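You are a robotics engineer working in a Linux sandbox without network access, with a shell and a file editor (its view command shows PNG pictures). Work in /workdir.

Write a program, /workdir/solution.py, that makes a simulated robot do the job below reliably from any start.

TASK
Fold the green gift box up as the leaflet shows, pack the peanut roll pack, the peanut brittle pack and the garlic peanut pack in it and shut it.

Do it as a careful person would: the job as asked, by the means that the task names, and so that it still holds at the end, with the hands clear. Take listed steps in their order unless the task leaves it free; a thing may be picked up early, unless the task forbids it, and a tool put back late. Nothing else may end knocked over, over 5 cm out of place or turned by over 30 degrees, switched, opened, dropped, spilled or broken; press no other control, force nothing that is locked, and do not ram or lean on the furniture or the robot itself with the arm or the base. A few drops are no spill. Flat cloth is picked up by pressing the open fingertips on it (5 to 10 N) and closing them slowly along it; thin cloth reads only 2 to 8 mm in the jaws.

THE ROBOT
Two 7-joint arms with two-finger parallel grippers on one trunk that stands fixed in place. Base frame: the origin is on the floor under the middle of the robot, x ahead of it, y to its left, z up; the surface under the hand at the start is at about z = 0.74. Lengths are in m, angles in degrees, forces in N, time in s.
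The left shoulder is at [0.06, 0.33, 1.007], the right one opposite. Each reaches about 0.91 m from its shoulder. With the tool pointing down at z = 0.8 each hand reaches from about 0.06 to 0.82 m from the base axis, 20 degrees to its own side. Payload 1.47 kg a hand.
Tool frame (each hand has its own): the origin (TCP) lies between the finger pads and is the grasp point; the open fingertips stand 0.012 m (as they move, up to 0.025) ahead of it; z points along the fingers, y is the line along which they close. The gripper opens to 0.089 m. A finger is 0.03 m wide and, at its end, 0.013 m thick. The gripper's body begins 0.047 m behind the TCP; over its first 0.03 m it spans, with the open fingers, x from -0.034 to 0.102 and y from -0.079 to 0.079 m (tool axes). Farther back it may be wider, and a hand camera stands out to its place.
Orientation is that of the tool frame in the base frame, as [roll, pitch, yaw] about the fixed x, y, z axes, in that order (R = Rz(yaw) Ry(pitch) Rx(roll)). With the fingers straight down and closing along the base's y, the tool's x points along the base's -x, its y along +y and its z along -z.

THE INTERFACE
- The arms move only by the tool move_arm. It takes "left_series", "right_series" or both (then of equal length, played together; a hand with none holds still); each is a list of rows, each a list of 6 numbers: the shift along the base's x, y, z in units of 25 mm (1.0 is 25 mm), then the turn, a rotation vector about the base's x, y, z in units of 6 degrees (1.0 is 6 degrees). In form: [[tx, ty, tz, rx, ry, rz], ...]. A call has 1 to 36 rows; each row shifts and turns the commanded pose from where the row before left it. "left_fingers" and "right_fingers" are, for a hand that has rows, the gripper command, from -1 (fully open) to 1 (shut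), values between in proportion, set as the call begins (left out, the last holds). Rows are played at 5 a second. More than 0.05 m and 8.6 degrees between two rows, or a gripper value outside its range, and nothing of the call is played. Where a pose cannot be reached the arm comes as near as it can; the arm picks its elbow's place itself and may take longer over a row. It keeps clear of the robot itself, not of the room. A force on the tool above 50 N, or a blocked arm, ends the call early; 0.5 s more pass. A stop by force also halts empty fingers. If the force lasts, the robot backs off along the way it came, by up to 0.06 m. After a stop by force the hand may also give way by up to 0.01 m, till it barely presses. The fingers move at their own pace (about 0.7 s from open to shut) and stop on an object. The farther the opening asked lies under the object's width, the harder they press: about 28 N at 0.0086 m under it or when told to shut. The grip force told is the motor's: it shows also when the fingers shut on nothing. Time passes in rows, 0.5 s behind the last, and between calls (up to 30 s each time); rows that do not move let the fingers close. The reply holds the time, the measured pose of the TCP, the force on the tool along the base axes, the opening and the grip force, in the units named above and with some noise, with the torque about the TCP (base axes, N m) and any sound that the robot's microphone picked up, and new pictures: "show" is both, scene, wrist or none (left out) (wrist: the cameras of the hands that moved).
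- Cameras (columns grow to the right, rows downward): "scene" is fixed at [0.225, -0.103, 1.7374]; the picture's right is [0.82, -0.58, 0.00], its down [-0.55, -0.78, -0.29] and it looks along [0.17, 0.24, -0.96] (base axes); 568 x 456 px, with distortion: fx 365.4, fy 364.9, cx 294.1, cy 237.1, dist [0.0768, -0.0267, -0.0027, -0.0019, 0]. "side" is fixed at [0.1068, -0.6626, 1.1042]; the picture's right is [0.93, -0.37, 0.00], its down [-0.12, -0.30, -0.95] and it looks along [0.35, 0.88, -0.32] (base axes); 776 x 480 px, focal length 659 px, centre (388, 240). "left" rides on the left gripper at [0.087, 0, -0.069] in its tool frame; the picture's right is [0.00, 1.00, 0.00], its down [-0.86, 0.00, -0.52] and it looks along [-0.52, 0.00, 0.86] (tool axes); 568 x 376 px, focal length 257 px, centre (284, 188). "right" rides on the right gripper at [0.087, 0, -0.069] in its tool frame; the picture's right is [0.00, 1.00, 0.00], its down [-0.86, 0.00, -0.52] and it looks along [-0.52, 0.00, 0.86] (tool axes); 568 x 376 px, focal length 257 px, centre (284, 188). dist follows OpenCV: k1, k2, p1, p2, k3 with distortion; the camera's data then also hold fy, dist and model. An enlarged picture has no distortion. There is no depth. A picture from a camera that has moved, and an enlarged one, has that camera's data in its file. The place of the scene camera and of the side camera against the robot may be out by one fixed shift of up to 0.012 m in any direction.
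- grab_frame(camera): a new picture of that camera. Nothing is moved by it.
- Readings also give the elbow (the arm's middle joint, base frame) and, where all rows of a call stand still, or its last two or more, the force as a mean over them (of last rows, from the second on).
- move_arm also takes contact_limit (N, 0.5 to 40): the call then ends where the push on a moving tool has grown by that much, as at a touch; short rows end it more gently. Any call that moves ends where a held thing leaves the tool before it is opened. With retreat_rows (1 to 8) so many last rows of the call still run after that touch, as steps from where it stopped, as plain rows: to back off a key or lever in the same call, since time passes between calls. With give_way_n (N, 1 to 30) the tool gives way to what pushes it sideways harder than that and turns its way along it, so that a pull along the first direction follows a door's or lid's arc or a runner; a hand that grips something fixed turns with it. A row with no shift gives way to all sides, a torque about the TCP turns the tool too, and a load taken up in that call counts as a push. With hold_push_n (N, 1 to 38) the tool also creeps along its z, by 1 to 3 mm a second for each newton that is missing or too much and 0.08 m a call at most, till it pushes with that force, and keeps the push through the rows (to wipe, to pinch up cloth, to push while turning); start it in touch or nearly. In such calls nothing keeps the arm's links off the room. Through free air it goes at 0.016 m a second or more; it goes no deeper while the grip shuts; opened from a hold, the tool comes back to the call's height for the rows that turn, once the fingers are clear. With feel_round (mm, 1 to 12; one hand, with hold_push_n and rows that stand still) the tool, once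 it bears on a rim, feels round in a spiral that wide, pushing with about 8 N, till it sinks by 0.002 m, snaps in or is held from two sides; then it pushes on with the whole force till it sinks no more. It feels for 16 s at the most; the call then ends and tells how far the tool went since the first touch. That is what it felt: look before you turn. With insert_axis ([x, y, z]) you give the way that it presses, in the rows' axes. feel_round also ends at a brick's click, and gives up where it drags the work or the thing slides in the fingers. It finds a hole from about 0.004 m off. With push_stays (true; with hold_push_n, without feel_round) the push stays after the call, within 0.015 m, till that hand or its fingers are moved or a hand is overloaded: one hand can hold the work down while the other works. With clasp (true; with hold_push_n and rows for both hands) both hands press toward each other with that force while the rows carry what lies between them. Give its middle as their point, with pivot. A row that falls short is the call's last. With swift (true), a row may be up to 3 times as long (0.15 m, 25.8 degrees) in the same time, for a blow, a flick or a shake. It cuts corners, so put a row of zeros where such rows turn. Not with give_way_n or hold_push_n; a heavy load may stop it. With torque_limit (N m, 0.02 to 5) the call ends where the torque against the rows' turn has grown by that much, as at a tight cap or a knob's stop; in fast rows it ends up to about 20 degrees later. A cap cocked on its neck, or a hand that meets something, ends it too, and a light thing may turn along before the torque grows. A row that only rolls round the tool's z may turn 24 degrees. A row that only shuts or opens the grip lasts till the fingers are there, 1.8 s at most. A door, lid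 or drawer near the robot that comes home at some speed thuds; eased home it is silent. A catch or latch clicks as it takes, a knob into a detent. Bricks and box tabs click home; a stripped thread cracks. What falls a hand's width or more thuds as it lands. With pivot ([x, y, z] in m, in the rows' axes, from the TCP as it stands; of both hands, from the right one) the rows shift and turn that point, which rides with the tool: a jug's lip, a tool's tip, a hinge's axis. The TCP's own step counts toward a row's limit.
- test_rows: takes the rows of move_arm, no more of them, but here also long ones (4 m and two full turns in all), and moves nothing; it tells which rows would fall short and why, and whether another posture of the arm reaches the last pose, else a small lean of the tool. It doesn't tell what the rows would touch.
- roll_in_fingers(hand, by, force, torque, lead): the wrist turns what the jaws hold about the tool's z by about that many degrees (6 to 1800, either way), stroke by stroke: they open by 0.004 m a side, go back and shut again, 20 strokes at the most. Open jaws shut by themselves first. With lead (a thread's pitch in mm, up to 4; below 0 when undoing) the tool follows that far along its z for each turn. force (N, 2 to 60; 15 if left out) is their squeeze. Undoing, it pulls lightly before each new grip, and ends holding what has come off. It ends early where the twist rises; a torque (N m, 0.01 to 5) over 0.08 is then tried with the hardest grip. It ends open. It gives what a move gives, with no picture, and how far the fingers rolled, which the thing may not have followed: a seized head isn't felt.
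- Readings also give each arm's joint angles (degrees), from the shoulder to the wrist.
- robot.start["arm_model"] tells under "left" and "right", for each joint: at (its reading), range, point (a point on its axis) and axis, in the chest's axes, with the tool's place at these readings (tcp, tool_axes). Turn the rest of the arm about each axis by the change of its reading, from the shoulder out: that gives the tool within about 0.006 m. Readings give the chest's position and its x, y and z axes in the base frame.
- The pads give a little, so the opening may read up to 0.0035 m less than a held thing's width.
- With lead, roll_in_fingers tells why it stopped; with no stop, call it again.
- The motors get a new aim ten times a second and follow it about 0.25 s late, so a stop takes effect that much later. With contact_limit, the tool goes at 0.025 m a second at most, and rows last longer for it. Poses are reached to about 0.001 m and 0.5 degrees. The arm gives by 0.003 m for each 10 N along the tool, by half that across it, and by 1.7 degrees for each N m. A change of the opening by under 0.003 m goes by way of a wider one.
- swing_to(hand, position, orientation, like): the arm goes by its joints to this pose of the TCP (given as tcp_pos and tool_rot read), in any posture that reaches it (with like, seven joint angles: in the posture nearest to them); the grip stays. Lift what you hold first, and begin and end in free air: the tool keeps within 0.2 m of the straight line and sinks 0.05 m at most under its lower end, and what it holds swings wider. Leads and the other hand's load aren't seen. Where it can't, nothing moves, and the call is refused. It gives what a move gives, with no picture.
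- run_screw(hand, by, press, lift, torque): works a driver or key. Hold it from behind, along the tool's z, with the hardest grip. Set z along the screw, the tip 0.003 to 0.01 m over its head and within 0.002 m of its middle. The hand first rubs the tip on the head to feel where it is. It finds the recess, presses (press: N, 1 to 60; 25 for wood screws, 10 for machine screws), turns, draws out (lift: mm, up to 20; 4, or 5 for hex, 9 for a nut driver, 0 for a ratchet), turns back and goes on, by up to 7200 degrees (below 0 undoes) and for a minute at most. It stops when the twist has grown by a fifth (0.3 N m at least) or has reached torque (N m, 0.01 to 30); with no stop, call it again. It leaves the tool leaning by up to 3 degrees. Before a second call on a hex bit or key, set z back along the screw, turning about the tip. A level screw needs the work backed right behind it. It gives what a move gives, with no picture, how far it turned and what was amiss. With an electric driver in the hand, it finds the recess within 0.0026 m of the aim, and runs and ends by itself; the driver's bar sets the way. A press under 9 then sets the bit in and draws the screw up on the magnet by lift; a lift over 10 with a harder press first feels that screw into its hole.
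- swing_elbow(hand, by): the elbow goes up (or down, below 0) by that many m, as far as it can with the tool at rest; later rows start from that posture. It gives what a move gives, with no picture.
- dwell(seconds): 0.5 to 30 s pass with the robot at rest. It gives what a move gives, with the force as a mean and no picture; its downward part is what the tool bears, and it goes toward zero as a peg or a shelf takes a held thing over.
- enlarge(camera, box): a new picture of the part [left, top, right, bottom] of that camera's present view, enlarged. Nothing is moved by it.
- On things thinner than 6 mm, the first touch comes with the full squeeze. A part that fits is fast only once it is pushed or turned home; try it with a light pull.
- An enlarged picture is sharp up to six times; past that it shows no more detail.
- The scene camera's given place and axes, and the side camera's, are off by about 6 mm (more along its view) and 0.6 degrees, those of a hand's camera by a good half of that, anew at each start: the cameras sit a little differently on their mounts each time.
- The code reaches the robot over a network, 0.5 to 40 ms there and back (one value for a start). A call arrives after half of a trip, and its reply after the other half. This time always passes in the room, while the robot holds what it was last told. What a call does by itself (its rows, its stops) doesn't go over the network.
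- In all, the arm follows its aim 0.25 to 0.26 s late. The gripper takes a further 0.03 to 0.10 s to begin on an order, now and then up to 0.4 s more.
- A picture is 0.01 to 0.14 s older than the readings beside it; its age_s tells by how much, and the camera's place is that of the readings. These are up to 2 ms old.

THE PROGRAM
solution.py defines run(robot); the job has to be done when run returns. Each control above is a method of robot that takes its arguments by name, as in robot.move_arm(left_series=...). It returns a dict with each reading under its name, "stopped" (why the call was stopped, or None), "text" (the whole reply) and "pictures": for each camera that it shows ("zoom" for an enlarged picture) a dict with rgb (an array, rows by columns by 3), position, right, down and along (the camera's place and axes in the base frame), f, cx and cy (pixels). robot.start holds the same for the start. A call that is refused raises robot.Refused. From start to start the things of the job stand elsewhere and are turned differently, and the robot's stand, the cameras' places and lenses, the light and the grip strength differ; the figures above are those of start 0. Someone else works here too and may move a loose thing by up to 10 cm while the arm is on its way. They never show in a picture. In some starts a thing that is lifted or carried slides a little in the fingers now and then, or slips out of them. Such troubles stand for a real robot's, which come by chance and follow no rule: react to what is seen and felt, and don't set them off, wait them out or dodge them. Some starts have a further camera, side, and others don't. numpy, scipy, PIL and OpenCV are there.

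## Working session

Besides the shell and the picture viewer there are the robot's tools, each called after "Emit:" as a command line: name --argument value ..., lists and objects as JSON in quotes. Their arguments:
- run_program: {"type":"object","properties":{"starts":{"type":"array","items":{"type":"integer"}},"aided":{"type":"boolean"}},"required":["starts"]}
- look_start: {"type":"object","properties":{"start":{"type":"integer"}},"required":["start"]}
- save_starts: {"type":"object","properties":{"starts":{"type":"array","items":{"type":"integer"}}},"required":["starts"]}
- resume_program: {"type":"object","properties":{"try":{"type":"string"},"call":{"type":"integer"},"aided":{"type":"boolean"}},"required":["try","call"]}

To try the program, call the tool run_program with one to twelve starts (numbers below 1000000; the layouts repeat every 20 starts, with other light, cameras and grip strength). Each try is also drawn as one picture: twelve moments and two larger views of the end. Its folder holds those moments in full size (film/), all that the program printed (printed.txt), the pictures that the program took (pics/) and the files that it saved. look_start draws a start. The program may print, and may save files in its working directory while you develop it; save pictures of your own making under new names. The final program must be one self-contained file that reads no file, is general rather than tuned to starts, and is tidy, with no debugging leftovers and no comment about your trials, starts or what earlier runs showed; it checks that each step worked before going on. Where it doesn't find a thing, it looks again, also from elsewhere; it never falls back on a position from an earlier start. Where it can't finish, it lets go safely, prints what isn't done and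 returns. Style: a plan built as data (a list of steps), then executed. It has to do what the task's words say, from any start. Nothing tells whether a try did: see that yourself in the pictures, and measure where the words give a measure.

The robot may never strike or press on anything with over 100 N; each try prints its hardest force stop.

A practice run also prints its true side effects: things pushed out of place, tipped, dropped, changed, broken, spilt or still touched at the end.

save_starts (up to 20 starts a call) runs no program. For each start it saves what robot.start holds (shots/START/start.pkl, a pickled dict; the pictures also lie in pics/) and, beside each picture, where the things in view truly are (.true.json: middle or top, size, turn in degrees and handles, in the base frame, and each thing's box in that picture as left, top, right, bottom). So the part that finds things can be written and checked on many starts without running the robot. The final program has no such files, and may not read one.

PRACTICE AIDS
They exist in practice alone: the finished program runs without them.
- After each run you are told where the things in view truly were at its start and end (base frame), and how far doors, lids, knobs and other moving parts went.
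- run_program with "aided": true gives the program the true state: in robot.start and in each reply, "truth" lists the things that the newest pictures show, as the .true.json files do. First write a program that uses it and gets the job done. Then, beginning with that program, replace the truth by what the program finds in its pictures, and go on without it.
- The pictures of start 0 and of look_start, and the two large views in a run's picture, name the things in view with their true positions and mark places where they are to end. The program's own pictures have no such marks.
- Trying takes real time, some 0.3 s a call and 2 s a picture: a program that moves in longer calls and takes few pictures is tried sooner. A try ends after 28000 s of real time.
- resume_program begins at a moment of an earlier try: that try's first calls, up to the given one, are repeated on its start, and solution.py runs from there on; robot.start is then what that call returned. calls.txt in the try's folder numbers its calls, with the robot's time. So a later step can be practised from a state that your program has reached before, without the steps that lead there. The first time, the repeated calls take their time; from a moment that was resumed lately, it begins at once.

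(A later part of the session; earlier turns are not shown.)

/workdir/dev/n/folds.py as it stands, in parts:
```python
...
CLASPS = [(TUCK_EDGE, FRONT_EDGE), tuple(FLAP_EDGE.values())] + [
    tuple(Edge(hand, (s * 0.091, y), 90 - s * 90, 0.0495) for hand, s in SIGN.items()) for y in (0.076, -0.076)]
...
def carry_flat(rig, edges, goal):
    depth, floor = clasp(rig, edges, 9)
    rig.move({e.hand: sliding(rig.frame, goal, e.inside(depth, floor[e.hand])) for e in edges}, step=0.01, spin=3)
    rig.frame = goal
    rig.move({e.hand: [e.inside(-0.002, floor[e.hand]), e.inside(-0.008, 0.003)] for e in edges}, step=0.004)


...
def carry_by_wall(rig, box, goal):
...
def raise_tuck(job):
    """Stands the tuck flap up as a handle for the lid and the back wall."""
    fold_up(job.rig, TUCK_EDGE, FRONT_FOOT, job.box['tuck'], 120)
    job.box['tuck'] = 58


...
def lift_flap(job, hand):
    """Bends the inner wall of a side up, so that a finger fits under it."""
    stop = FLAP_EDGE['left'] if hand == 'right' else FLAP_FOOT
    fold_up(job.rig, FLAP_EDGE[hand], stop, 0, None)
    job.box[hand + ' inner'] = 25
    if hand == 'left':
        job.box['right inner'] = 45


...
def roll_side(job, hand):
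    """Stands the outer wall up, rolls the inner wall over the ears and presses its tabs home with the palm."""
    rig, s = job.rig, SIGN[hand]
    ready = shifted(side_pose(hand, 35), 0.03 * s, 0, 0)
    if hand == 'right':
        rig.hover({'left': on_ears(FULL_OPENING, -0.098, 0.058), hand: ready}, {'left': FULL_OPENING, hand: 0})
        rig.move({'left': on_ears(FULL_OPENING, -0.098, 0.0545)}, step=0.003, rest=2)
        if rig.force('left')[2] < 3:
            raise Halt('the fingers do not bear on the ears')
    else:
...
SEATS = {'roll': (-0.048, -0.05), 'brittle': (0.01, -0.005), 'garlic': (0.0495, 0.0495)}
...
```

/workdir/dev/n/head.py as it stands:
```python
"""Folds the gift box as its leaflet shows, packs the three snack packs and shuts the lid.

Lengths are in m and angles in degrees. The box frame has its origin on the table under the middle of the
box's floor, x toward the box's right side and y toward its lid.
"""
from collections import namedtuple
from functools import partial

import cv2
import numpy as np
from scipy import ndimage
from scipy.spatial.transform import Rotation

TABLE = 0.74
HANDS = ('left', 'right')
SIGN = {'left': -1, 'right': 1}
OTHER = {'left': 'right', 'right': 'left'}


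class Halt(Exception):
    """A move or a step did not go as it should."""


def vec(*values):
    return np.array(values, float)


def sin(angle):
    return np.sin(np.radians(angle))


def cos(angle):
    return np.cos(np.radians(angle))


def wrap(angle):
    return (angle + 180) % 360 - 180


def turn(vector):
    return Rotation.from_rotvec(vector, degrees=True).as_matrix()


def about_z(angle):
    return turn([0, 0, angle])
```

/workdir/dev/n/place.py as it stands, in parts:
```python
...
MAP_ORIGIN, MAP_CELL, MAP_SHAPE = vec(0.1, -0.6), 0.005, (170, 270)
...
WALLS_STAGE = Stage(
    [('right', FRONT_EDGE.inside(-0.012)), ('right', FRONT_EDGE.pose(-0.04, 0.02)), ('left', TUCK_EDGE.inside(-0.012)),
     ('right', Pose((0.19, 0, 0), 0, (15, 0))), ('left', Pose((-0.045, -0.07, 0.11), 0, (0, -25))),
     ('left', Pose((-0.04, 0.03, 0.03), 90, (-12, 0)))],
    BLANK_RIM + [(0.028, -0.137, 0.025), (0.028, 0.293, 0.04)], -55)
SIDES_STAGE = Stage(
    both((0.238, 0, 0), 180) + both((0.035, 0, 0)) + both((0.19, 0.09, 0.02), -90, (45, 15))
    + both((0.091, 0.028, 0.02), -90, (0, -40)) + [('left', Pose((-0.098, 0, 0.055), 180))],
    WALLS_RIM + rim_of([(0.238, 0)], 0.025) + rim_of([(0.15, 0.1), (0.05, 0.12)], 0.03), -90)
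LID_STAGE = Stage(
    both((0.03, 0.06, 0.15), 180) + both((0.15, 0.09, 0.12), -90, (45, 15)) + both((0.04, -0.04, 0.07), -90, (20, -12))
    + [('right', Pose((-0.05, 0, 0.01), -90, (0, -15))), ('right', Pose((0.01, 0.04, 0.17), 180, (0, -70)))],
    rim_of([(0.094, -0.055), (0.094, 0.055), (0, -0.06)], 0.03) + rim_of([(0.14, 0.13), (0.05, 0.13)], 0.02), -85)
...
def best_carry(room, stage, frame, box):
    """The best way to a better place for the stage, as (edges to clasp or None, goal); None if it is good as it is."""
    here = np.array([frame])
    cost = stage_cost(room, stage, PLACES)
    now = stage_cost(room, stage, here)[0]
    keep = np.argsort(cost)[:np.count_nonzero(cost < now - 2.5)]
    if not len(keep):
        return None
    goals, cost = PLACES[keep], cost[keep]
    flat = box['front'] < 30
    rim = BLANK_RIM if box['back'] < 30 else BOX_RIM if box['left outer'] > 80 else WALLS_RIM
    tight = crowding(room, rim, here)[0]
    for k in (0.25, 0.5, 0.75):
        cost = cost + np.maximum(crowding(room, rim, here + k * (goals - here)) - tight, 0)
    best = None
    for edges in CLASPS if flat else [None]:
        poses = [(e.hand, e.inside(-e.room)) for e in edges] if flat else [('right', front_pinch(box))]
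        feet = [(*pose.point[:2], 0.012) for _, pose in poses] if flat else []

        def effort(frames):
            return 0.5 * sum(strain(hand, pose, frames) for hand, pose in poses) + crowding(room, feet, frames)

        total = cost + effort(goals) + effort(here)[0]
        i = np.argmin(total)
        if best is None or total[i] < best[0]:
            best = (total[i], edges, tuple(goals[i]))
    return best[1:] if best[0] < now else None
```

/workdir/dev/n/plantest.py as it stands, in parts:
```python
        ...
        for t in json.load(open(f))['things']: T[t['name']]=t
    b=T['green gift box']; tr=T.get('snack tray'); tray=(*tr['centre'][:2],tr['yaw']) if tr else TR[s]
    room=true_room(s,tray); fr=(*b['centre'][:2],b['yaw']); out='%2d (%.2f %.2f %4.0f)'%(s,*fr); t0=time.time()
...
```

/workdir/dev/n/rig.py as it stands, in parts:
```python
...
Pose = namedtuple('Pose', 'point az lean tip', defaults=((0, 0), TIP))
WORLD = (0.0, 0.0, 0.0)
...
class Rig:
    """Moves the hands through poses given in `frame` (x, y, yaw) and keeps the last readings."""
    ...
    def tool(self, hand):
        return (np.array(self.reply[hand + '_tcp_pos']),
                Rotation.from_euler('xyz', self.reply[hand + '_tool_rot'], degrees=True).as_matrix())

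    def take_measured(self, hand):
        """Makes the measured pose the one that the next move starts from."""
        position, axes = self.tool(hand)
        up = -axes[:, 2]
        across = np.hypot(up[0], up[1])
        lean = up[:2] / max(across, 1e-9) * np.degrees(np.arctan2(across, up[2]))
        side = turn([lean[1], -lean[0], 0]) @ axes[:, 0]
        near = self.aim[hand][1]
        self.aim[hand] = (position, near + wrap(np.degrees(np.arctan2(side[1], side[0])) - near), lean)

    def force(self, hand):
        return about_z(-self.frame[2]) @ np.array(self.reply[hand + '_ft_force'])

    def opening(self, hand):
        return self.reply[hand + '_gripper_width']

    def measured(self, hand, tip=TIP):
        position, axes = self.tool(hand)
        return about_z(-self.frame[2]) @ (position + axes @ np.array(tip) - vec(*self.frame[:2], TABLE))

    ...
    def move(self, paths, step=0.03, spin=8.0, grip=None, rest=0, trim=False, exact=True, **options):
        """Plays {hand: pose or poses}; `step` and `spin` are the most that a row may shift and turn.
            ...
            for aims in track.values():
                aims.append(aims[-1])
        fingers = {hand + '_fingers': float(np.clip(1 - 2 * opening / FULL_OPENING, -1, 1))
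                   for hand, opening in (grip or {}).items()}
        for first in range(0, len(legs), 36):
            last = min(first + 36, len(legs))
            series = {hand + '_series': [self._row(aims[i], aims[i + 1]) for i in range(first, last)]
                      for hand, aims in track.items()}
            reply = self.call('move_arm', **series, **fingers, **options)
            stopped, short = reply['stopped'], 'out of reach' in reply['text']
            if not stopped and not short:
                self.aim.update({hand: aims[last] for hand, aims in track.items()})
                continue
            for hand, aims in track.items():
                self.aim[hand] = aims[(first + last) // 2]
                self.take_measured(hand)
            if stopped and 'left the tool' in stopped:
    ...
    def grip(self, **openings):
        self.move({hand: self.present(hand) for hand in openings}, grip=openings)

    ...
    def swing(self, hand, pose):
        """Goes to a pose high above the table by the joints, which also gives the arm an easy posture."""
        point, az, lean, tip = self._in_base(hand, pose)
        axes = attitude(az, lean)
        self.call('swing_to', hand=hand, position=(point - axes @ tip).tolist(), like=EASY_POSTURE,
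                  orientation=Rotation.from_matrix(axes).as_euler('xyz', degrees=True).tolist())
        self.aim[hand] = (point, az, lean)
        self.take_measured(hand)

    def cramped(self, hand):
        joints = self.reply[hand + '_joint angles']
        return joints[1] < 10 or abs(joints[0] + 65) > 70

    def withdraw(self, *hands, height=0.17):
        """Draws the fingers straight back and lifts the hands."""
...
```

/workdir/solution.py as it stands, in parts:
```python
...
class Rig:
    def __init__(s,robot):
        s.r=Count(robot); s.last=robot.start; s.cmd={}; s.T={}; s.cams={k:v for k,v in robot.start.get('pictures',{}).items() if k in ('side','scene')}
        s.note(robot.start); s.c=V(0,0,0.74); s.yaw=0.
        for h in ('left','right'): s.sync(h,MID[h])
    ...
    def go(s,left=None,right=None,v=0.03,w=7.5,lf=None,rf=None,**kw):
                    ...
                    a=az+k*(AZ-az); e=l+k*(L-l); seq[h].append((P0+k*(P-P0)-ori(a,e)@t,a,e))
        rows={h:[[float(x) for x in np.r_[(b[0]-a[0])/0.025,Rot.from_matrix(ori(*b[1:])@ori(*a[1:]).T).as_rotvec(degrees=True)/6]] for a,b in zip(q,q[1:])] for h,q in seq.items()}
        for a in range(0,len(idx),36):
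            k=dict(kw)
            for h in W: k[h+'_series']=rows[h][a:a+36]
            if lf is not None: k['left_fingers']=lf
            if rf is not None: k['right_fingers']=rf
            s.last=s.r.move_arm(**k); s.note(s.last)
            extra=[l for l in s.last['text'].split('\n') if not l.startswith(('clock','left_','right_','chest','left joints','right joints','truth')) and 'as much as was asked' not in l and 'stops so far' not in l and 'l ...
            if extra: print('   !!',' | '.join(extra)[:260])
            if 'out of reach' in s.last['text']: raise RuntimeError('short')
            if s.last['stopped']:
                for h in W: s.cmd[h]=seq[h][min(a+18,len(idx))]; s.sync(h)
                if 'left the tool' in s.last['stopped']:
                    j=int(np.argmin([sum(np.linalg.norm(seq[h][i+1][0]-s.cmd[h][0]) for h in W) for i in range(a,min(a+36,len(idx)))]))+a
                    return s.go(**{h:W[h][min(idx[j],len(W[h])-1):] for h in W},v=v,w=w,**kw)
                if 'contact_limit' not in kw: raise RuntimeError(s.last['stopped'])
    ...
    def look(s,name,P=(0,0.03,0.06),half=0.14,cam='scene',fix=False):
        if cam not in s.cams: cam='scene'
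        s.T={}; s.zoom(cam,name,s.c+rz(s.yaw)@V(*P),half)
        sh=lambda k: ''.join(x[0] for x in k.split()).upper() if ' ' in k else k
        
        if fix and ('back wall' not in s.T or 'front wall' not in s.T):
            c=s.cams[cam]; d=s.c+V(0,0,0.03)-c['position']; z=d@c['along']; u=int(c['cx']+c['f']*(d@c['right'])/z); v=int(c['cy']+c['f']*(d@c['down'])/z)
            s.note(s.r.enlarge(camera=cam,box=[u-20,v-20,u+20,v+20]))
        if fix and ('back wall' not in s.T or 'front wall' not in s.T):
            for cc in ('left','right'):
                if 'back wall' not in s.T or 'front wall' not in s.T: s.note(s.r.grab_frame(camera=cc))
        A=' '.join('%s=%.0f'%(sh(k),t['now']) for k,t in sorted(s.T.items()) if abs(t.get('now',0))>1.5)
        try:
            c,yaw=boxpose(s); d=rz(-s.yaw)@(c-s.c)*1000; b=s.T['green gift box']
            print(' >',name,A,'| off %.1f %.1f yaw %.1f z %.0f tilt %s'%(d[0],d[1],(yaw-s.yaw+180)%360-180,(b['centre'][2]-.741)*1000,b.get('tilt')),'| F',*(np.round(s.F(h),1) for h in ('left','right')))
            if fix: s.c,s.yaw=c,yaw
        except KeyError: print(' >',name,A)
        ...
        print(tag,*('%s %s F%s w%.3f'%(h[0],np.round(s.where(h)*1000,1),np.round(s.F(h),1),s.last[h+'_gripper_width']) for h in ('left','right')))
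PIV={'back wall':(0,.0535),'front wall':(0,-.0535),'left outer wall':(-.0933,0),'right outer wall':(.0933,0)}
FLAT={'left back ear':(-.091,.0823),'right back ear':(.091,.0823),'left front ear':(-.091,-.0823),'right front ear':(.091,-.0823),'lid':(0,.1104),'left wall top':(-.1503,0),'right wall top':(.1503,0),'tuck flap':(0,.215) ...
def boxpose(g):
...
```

```bash
cd /workdir/dev/n; sed -i 's/TR={4:/TR={16:(.48,-.29,-96),17:(.46,-.08,-5),19:(.48,-.1,-19),4:/' plantest.py; python3 plantest.py | tail -4
cat > aid.py <<'E'
# ---- development only: truth in place of sight
import os, pickle, time
EDGE=[.255,.20,.24,.18,.305,.295,.26,.19,.35,.355,.205,.23,.21,.205,.235,.235,.255,.25,.295,.255]
BOARD=[.01,-.04,-.05,-.13,-.23,-.15,-.09,.06,-.17,-.17,-.14,-.23,-.04,-.24,-.01,-.21,-.13,-.04,-.14,.05]
START=int(os.getcwd().split('start')[-1]) if 'start' in os.getcwd() else 0
np.set_printoptions(precision=3,suppress=True,linewidth=200)
def tname(n):
    n=n.replace('green gift box ','')
    return {'front wall':'front','back wall':'back','tuck flap':'tuck'}.get(n,n.replace(' outer wall',' outer').replace(' inner wall',' inner').replace(' wall top',' top').replace('lid wing','wing').replace('lid ','') if n!='lid' else n)
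def short(k): return ''.join(w[0] for w in k.split()).upper() if ' ' in k else k
PIV={'back':(0,.0535),'front':(0,-.0535),'left outer':(-.0933,0),'right outer':(.0933,0)}
def truth_state(T,frame):
    ang={k:t['now'] for k,t in T.items() if 'now' in t}
    A,B=[],[]
    if 'green gift box' in T: A.append((0,0)); B.append(T['green gift box']['centre'][:2])
    for k,p in PIV.items():
        if k in T: A.append(p); B.append(T[k]['pivot'][:2])
    if not A: return None,ang
    A=np.array(A);B=np.array(B);a=A-A.mean(0);b=B-B.mean(0)
    yaw=np.degrees(np.arctan2((a[:,0]*b[:,1]-a[:,1]*b[:,0]).sum(),(a*b).sum())) if len(A)>2 else T['green gift box']['yaw'] if 'green gift box' in T else frame[2]
    if 'green gift box' in T: y2=T['green gift box']['yaw']; yaw=y2+np.clip(wrap(yaw-y2),-.5,.5) if abs(wrap(yaw-y2))<20 else yaw
    c=B.mean(0)-about_z(yaw)[:2,:2]@A.mean(0)
    return (c[0],c[1],yaw),ang
class Counted:
    def __init__(s,r): s._r=r; s.n=0; s.start=r.start; s.Refused=r.Refused; s.T={}; s.shots=[]; s.last=r.start; s.note(r.start)
    def note(s,r):
        for t in r.get('truth') or []: s.T[tname(t['name'])]=t
    def __getattr__(s,k):
        f=getattr(s._r,k)
        def call(**kw):
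            s.n+=1; r=f(**kw); s.note(r)
            if k in('move_arm','swing_to'):
                s.last=r
                extra=[l for l in r['text'].split('\n') if not l.startswith(('clock','left_','right_','chest','left joints','right joints','truth')) and 'as much as was asked' not in l and 'stops so far' not in l and 'force on the tool changed' not in l and 'mean' not in l]
                if extra: print('   !!',s.n,' | '.join(extra)[:200])
            return r
        return call
def zoom(job,P,half):
    R=job.rig.robot; c=job.scene; d=np.array(P)-c['position']; z=d@c['along']
    u=c['cx']+c['f']*(d@c['right'])/z; v=c['cy']+c['f']*(d@c['down'])/z; k=c['f']*half/z; H,W=c['rgb'].shape[:2]
    return R.enlarge(camera='scene',box=[int(max(0,u-k*W/H)),int(max(0,v-k)),int(min(W,u+k*W/H)),int(min(H,v+k))])['pictures']['zoom']
def report(job,tag):
    R=job.rig.robot; fr,ang=truth_state(R.T,job.rig.frame); f0=job.rig.frame; off=''
    if fr and 'green gift box' in R.T:
        d=about_z(-f0[2])@vec(fr[0]-f0[0],fr[1]-f0[1],0)*1000; b=R.T['green gift box']
        off='off %.1f %.1f yaw %.1f'%(d[0],d[1],wrap(fr[2]-f0[2]))+(' z %.0f tilt %s'%((b['centre'][2]-.741)*1000,b.get('tilt')) if b.get('tilt') or b['centre'][2]>.7415 else '')
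    print(' >',R.n,tag,' '.join('%s=%.0f'%(short(k),v) for k,v in sorted(ang.items()) if abs(v)>2.5),'|',off,'| F',*(np.round(job.rig.force(h)).astype(int) for h in HANDS))
    return fr,ang
PEEK=None
def peek(job,tag):
    if PEEK is not None and not any(tag.startswith(p) for p in PEEK): return
    R=job.rig.robot; R.T={}; f=job.rig.frame
    if tag in('lifted','above','seated'):
        p=R.grab_frame(camera='right')['pictures']['right']; keep(job,tag,[p])
        print(' >',R.n,tag,np.round(job.rig.force('right'),1),job.rig.opening('right'),[(k.split()[-2],t['centre'],t['yaw'],t['tilt']) for k,t in R.T.items() if k.endswith('pack')]); return
    p=zoom(job,(f[0]+.02,f[1],TABLE+.07),.15); cv2.imwrite('p%03d_%s.jpg'%(R.n,tag.replace(' ','_')),p['rgb'][...,::-1]); report(job,tag)
def keep(job,tag,pics):
    R=job.rig.robot
    pickle.dump(dict(pics=pics,truth=dict(R.T),frame=job.rig.frame,box=dict(job.box),tools={h:job.rig.tool(h) for h in HANDS},open={h:job.rig.opening(h) for h in HANDS}),open('k%03d_%s.pkl'%(R.n,tag.replace(' ','_')),'wb'))
E
cat > main0.py <<'E'
EAR_IN, WALL_UP = 62, 72
HINGES = ['front', 'back', 'lid', 'tuck'] + [f'{h} {p}' for h in HANDS for p in ('front ear', 'back ear', 'outer', 'top', 'inner', 'wing')]
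Step = namedtuple('Step', 'name act done tries', defaults=(3,))


class Job:
    def __init__(self, robot):
        self.rig = Rig(robot)
        self.box = dict.fromkeys(HINGES, 0.0)
        self.locked = dict.fromkeys(HANDS, False)
        self.stowed = set()
        self.room = None
        self.scene = robot.start['pictures'].get('scene')

    peek = peek

    def survey(self):
        rig = self.rig; R = rig.robot
        for hand, y in (('left', 0.32), ('right', -0.04)):
            rig.swing(hand, Pose((0.39, y, 0.3), 180 - 12 * SIGN[hand], (-8, 0)))
        R.T = {}
        keep(self, 'survey1', [R.grab_frame(camera=c)['pictures'][c] for c in (*HANDS, 'scene')])
        rig.move({hand: Pose((0.47, y, 0.25), 0) for hand, y in (('left', 0.32), ('right', -0.04))}, trim=True)
        keep(self, 'survey2', [R.grab_frame(camera=c)['pictures'][c] for c in (*HANDS, 'scene')])
        self.true_room()
        rig.frame = truth_state(R.T, WORLD)[0]

    def true_room(self):
        t = self.rig.robot.T['snack tray']; tray = (*t['centre'][:2], t['yaw']); s = START % 20
        X,Y=np.meshgrid(MAP_ORIGIN[0]+MAP_CELL*np.arange(MAP_SHAPE[0]),MAP_ORIGIN[1]+MAP_CELL*np.arange(MAP_SHAPE[1]),indexing='ij')
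        e=EDGE[s]; free=(X>e)&(X<e+.465)&~((X>e+.42)&(Y<BOARD[s]))
        u=(X-tray[0])*cos(tray[2])+(Y-tray[1])*sin(tray[2]); v=-(X-tray[0])*sin(tray[2])+(Y-tray[1])*cos(tray[2])
        free&=~((abs(u)<.065)&(abs(v)<.135))
        self.room=(ndimage.distance_transform_edt(free)-ndimage.distance_transform_edt(~free))*MAP_CELL

    def look(self, tag):
        rig = self.rig; R = rig.robot
        frame = rig.frame
        rig.withdraw(*HANDS)
        rig.frame = WORLD
        x, y = np.clip(frame[0] - 0.1, 0.36, 0.44), np.clip(frame[1], 0.04, 0.17)
        poses = {hand: Pose((x, y - 0.17 * s, 0.27), 180 - 12 * s, (-8, -14 * s)) for hand, s in SIGN.items()}
        rig.move(poses, step=0.04, trim=True, exact=False)
        for hand in HANDS:
            if rig.cramped(hand):
                print('   reset', hand, np.round(rig.reply[hand + '_joint angles']))
                rig.swing(hand, poses[hand])
        rig.frame = frame
        R.T = {}
        pics = [R.grab_frame(camera=c)['pictures'][c] for c in HANDS]
        pics.append(zoom(self, (frame[0] + .03, frame[1], TABLE + .03), .22))
        keep(self, tag, pics)
        fr, ang = report(self, tag)
        if fr: rig.frame = fr
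        self.box.update({k: v for k, v in ang.items() if k in self.box})

    def find_pack(self, name):
        rig = self.rig; R = rig.robot
        rig.move({'right': Pose((0.42, -0.2, 0.22), -190)}, step=0.04, trim=True)
        R.T = {}
        keep(self, 'tray', [R.grab_frame(camera='right')['pictures']['right']])
        if not any(name in k for k in R.T): R.grab_frame(camera='scene')
        t = [t for k, t in R.T.items() if name in k and k.endswith('pack')][0]
        return vec(*t['centre']) - vec(0, 0, TABLE), t['yaw']

    def carry_for(self, stage):
        return best_carry(self.room, stage, self.rig.frame, self.box)


def place(job, stage):
    edges, goal = job.carry_for(stage)
    print('   carry', None if edges is None else CLASPS.index(edges), np.round(goal, 3))
    if edges is None:
        carry_by_wall(job.rig, job.box, goal)
    else:
        carry_flat(job.rig, edges, goal)


def placing(name, stage):
    return Step(name, partial(place, stage=stage), lambda job: job.carry_for(stage) is None)


PLAN = [
    placing('place A', WALLS_STAGE),
    Step('front', raise_front, lambda job: job.box['front'] > 70),
    Step('tuck up', raise_tuck, lambda job: job.box['tuck'] > 40 or job.box['back'] > 35),
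    Step('swing', swing_back, lambda job: job.box['back'] > 35),
    Step('back', press_back, lambda job: job.box['back'] > 70),
    placing('place B', SIDES_STAGE),
    *[Step(f'{hand} ears', partial(fold_ears, hand=hand), lambda job, hand=hand: min(job.box[f'{hand} front ear'], job.box[f'{hand} back ear']) >= EAR_IN) for hand in HANDS],
    *[Step(f'{hand} flap', partial(lift_flap, hand=hand), lambda job, hand=hand: job.box[f'{hand} inner'] > 16) for hand in HANDS[::-1]],
    *[Step(f'{hand} side', partial(raise_side, hand=hand), lambda job, hand=hand: job.box[f'{hand} outer'] > 30) for hand in HANDS],
    Step('nudge', nudge_walls, lambda job: min(job.box['front'], job.box['back']) >= WALL_UP - 1, 2),
    *[Step(f'{hand} roll', partial(roll_side, hand=hand), lambda job, hand=hand: job.locked[hand], 2) for hand in HANDS[::-1]],
    placing('place C', LID_STAGE),
    *[Step(f'{name}', partial(stow_pack, name=name), lambda job, name=name: name in job.stowed, 2) for name in SEATS],
    *[Step(f'{hand} wing', partial(fold_wing, hand=hand), lambda job, hand=hand: job.box[f'{hand} wing'] > 62, 2) for hand in HANDS[::-1]],
    Step('tuck', fold_tuck, lambda job: job.box['tuck'] > 60),
    Step('shut', shut_lid, lambda job: job.box['lid'] > 80, 1),
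]
FIRST = None


def run(robot):
    job = Job(Counted(robot)); rig = job.rig; R = rig.robot
    names = [s.name for s in PLAN]
    if FIRST is None:
        job.survey()
    else:
        job.scene = R.grab_frame(camera='scene')['pictures']['scene']
        for c in HANDS: R.grab_frame(camera=c)
        job.true_room(); rig.frame = truth_state(R.T, WORLD)[0]; job.box.update(RESUME); job.look('resume')
    for step in PLAN[names.index(FIRST) if FIRST else 0:]:
        for attempt in range(step.tries):
            if step.done(job):
                break
            try:
                step.act(job)
            except Halt as halt:
                print('  HALT', step.name, halt, *(np.round(rig.measured(h) * 1000) for h in HANDS), *(np.round(rig.force(h)) for h in HANDS), *(np.round(rig.reply[h + '_joint angles']) for h in HANDS))
                peek(job, 'halt')
                if max(rig.reply[h + '_finger_force'] for h in HANDS) > 5: rig.grip(left=0.03, right=0.03)
                if rig.frame == WORLD: rig.frame = job.frame
            job.look(step.name); job.frame = rig.frame
        else:
            if not step.done(job) and not step.name.startswith(('place', 'nudge')):
                print('GIVE UP', step.name, R.n); return
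    print('END', R.n, rig.reply['clock'])
E
cat > b.sh <<'E'
#!/bin/bash
cd /workdir/dev/n; cat head.py rig.py folds.py place.py aid.py main0.py $@ > /workdir/solution.py; cd /workdir; python3 -c "import solution"
E
chmod +x b.sh; ./b.sh; grep -ho '"name": "[^"]*"' /workdir/shots/*/pics/*.true.json | sort | uniq -c; python3 -m pyflakes /workdir/solution.py 2>&1 | head
```

```text
16 (0.37 0.06  -79) | 2(0.45 0.01  -45) c0.2/0.2 r0.0 | w(0.51 0.04  -85) c4.6/4.6 r0.0 | c1.6/1.4 r0.0 1.6s
17 (0.36 0.29  -78) | 0(0.45 0.23  -45) c7.4/7.4 r0.1 | w(0.56 0.21  -85) c114.4/88.2 r33.9 | w(0.47 0.18  -90) c20.7/20.7 r1.0 1.6s
18 (0.44 0.18 -114) | 2(0.46 0.15  -55) c1.5/0.8 r0.6 | w(0.51 0.18  -80) c17.0/17.0 r0.0 | w(0.50 0.07  -85) c2.5/2.5 r0.0 1.3s
19 (0.45 0.22  -35) | 0(0.45 0.21  -45) c4.9/4.9 r0.1 | w(0.48 0.27  -80) c72.9/70.6 r6.4 | w(0.46 0.13  -80) c9.2/9.2 r0.4 1.4s
      4 "name": "blue pastry board"
     80 "name": "garlic peanut pack"
     80 "name": "green gift box back wall"
     72 "name": "green gift box front wall"
     80 "name": "green gift box inside"
     72 "name": "green gift box left back ear"
     36 "name": "green gift box left front ear"
     20 "name": "green gift box left inner wall"
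     40 "name": "green gift box left lid wing"
     68 "name": "green gift box left outer wall"
     32 "name": "green gift box left wall top"
     60 "name": "green gift box lid"
     72 "name": "green gift box right back ear"
     44 "name": "green gift box right front ear"
     16 "name": "green gift box right inner wall"
     44 "name": "green gift box right lid wing"
     72 "name": "green gift box right outer wall"
     56 "name": "green gift box right wall top"
     20 "name": "green gift box tuck flap"
     80 "name": "green gift box"
     12 "name": "large pastry sheet"
     80 "name": "peanut brittle pack"
     80 "name": "peanut roll pack"
     60 "name": "snack tray"
python3.13: No module named pyflakes
```

```bash
cd /workdir; wc -l dev/n/*.py; cat dev/n/b.sh; cat dev/n/head.py dev/n/rig.py
```

```text
   59 dev/n/aid.py
  484 dev/n/folds.py
   47 dev/n/head.py
  128 dev/n/main0.py
   31 dev/n/model.py
  107 dev/n/place.py
   28 dev/n/plantest.py
   15 dev/n/rectify.py
  207 dev/n/rig.py
 1106 total
#!/bin/bash
cd /workdir/dev/n; cat head.py rig.py folds.py place.py aid.py main0.py $@ > /workdir/solution.py; cd /workdir; python3 -c "import solution"
"""Folds the gift box as its leaflet shows, packs the three snack packs and shuts the lid.

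Lengths are in m and angles in degrees. The box frame has its origin on the table under the middle of the
box's floor, x toward the box's right side and y toward its lid.
"""
from collections import namedtuple
from functools import partial

import cv2
import numpy as np
from scipy import ndimage
from scipy.spatial.transform import Rotation

TABLE = 0.74
HANDS = ('left', 'right')
SIGN = {'left': -1, 'right': 1}
OTHER = {'left': 'right', 'right': 'left'}


class Halt(Exception):
    """A move or a step did not go as it should."""


def vec(*values):
    return np.array(values, float)


def sin(angle):
    return np.sin(np.radians(angle))


def cos(angle):
    return np.cos(np.radians(angle))


def wrap(angle):
    return (angle + 180) % 360 - 180


def turn(vector):
    return Rotation.from_rotvec(vector, degrees=True).as_matrix()


def about_z(angle):
    return turn([0, 0, angle])


# ---------------------------------------------------------------- hands

# point: where `tip` (a point in the tool frame) goes; az: the side that the camera is on;
# lean: which way the wrist leans, and how far
TIP = (0, 0, 0.0244)
Pose = namedtuple('Pose', 'point az lean tip', defaults=((0, 0), TIP))
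WORLD = (0.0, 0.0, 0.0)
FULL_OPENING = 0.0889
MIDDLE_AZ = {'left': -35.0, 'right': -325.0}
EASY_POSTURE = [-70, 30, 85, 115, -30, 75, -110]
TIP_CORNERS = np.array([(x, y, z) for x in (-0.015, 0.015)
                        for y, z in ((-0.0075, 0), (0.0075, 0), (-0.013, -0.0044), (0.013, -0.0044))])


def reach_of_tips(opening):
    """How far the fingertips stand ahead of the TCP."""
    return float(np.interp(opening, [0, 0.011, 0.022, 0.04, 0.055, 0.07, 0.08, 0.089],
                           [0.0244, 0.0249, 0.0248, 0.0238, 0.022, 0.0187, 0.0158, 0.0122]))


def between_tips(opening):
    return 0, 0, reach_of_tips(opening)


def attitude(az, lean):
    return turn([-lean[1], lean[0], 0]) @ about_z(az) @ np.diag([1.0, -1, -1])


def sided(hand, point, az=-90, lean=(0, 0), tip=TIP):
    """A pose given for the right hand, mirrored if the hand is the left one."""
    s = SIGN[hand]
    return Pose((s * point[0], point[1], point[2]), az if s > 0 else 180 - az, (s * lean[0], lean[1]),
                (tip[0], s * tip[1], tip[2]))


def touching(point, normal, az, lean):
    """The shut fingertips against a card whose middle plane goes through the point."""
    normal = np.asarray(normal, float)
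    ahead = np.max(TIP_CORNERS @ attitude(az, lean).T @ -normal)
    return Pose(np.asarray(point) + normal * (ahead + 0.00075), az, lean)


def shifted(pose, *shift):
    return pose._replace(point=np.add(pose.point, shift))


def at_height(pose, height):
    return pose._replace(point=(pose.point[0], pose.point[1], height))


class Rig:
    """Moves the hands through poses given in `frame` (x, y, yaw) and keeps the last readings."""

    def __init__(self, robot):
        self.robot, self.reply = robot, robot.start
        self.frame = WORLD
        self.clicks = 0
        self.aim = {hand: (None, MIDDLE_AZ[hand], None) for hand in HANDS}
        for hand in HANDS:
            self.take_measured(hand)

    def call(self, control, **arguments):
        try:
            self.reply = getattr(self.robot, control)(**arguments)
        except self.robot.Refused as refusal:
            raise Halt(f'{control} was refused: {refusal}') from refusal
        self.clicks += sum(line.count('click') for line in self.reply['text'].split('\n') if 'heard' in line)
        return self.reply

    def tool(self, hand):
        return (np.array(self.reply[hand + '_tcp_pos']),
                Rotation.from_euler('xyz', self.reply[hand + '_tool_rot'], degrees=True).as_matrix())

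    def take_measured(self, hand):
        """Makes the measured pose the one that the next move starts from."""
        position, axes = self.tool(hand)
        up = -axes[:, 2]
        across = np.hypot(up[0], up[1])
        lean = up[:2] / max(across, 1e-9) * np.degrees(np.arctan2(across, up[2]))
        side = turn([lean[1], -lean[0], 0]) @ axes[:, 0]
        near = self.aim[hand][1]
        self.aim[hand] = (position, near + wrap(np.degrees(np.arctan2(side[1], side[0])) - near), lean)

    def force(self, hand):
        return about_z(-self.frame[2]) @ np.array(self.reply[hand + '_ft_force'])

    def opening(self, hand):
        return self.reply[hand + '_gripper_width']

    def measured(self, hand, tip=TIP):
        position, axes = self.tool(hand)
        return about_z(-self.frame[2]) @ (position + axes @ np.array(tip) - vec(*self.frame[:2], TABLE))

    def present(self, hand):
        """The pose that the hand was last sent to."""
        position, az, lean = self.aim[hand]
        back = about_z(-self.frame[2])
        point = position + attitude(az, lean) @ np.array(TIP) - vec(*self.frame[:2], TABLE)
        return Pose(back @ point, az - self.frame[2], back[:2, :2] @ lean)

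    def _in_base(self, hand, pose):
        axes = about_z(self.frame[2])
        az = MIDDLE_AZ[hand] + wrap(pose.az + self.frame[2] - MIDDLE_AZ[hand])
        return (vec(*self.frame[:2], TABLE) + axes @ np.asarray(pose.point, float), az,
                axes[:2, :2] @ np.asarray(pose.lean, float), np.asarray(pose.tip, float))

    def _track(self, paths, step, spin):
        """The aims row by row; both hands reach their n-th pose together."""
        track, legs = {hand: [self.aim[hand]] for hand in paths}, []
        for leg in range(max(map(len, paths.values()))):
            ends, count = {}, 1
            for hand, path in paths.items():
                position, az, lean = track[hand][-1]
                goal, goal_az, goal_lean, tip = self._in_base(hand, path[min(leg, len(path) - 1)])
                start = position + attitude(az, lean) @ tip
                ends[hand] = (start, az, lean, goal, goal_az, goal_lean, tip)
                count = max(count, np.linalg.norm(goal - start) / step,
                            np.linalg.norm(goal - attitude(goal_az, goal_lean) @ tip - position) / 0.04,
                            (abs(goal_az - az) + np.linalg.norm(goal_lean - lean)) / spin)
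            count = int(np.ceil(count - 1e-6))
            legs += [leg] * count
            for hand, (start, az, lean, goal, goal_az, goal_lean, tip) in ends.items():
                for k in np.arange(1, count + 1) / count:
                    now_az, now_lean = az + k * (goal_az - az), lean + k * (goal_lean - lean)
                    track[hand].append((start + k * (goal - start) - attitude(now_az, now_lean) @ tip,
                                        now_az, now_lean))
        return track, legs

    @staticmethod
    def _row(before, after):
        swing = Rotation.from_matrix(attitude(*after[1:]) @ attitude(*before[1:]).T).as_rotvec(degrees=True)
        return [float(value) for value in np.r_[(after[0] - before[0]) / 0.025, swing / 6]]

    def move(self, paths, step=0.03, spin=8.0, grip=None, rest=0, trim=False, exact=True, **options):
        """Plays {hand: pose or poses}; `step` and `spin` are the most that a row may shift and turn.

        `rest` still rows at the end give a mean force, and `trim` takes out the arm's error in free air.
        Returns whether a contact limit ended the move.
        """
        paths = {hand: [path] if isinstance(path, Pose) else list(path) for hand, path in paths.items()}
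        track, legs = self._track(paths, step, spin)
        for _ in range(max(rest, trim)):
            legs.append(legs[-1])
            for aims in track.values():
                aims.append(aims[-1])
        fingers = {hand + '_fingers': float(np.clip(1 - 2 * opening / FULL_OPENING, -1, 1))
                   for hand, opening in (grip or {}).items()}
        for first in range(0, len(legs), 36):
            last = min(first + 36, len(legs))
            series = {hand + '_series': [self._row(aims[i], aims[i + 1]) for i in range(first, last)]
                      for hand, aims in track.items()}
            reply = self.call('move_arm', **series, **fingers, **options)
            stopped, short = reply['stopped'], 'out of reach' in reply['text']
            if not stopped and not short:
                self.aim.update({hand: aims[last] for hand, aims in track.items()})
                continue
            for hand, aims in track.items():
                self.aim[hand] = aims[(first + last) // 2]
                self.take_measured(hand)
            if stopped and 'left the tool' in stopped:
                row = min(range(first, last), key=lambda i: sum(
                    np.linalg.norm(aims[i + 1][0] - self.aim[hand][0]) for hand, aims in track.items()))
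                remaining = {hand: path[min(legs[row], len(path) - 1):] for hand, path in paths.items()}
                return self.move(remaining, step, spin, None, rest, trim, exact, **options)
            if stopped and 'contact_limit' in options:
                return True
            if stopped or exact:
                raise Halt(stopped or 'a pose is out of reach')
            return False
        if trim:
            for hand in paths:
                self.take_measured(hand)
        return False

    def grip(self, **openings):
        self.move({hand: self.present(hand) for hand in openings}, grip=openings)

    def hover(self, poses, grip, height=0.17, over=0.012):
        """Brings the hands over their poses from above and stops `over` short of them."""
        self.move({hand: [at_height(pose, max(height, pose.point[2] + over)), shifted(pose, 0, 0, over)]
                   for hand, pose in poses.items()}, grip=grip, trim=True)

    def swing(self, hand, pose):
        """Goes to a pose high above the table by the joints, which also gives the arm an easy posture."""
        point, az, lean, tip = self._in_base(hand, pose)
        axes = attitude(az, lean)
        self.call('swing_to', hand=hand, position=(point - axes @ tip).tolist(), like=EASY_POSTURE,
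                  orientation=Rotation.from_matrix(axes).as_euler('xyz', degrees=True).tolist())
        self.aim[hand] = (point, az, lean)
        self.take_measured(hand)

    def cramped(self, hand):
        joints = self.reply[hand + '_joint angles']
        return joints[1] < 10 or abs(joints[0] + 65) > 70

    def withdraw(self, *hands, height=0.17):
        """Draws the fingers straight back and lifts the hands."""
        paths = {}
        for hand in hands:
            pose = self.present(hand)
            if pose.point[2] < height - 0.005:
                back = shifted(pose, *attitude(pose.az, pose.lean)[:, 2] * -0.03)
                paths[hand] = [back, at_height(back, max(height, back.point[2]))]
        if paths:
            self.move(paths, step=0.02, exact=False)
```

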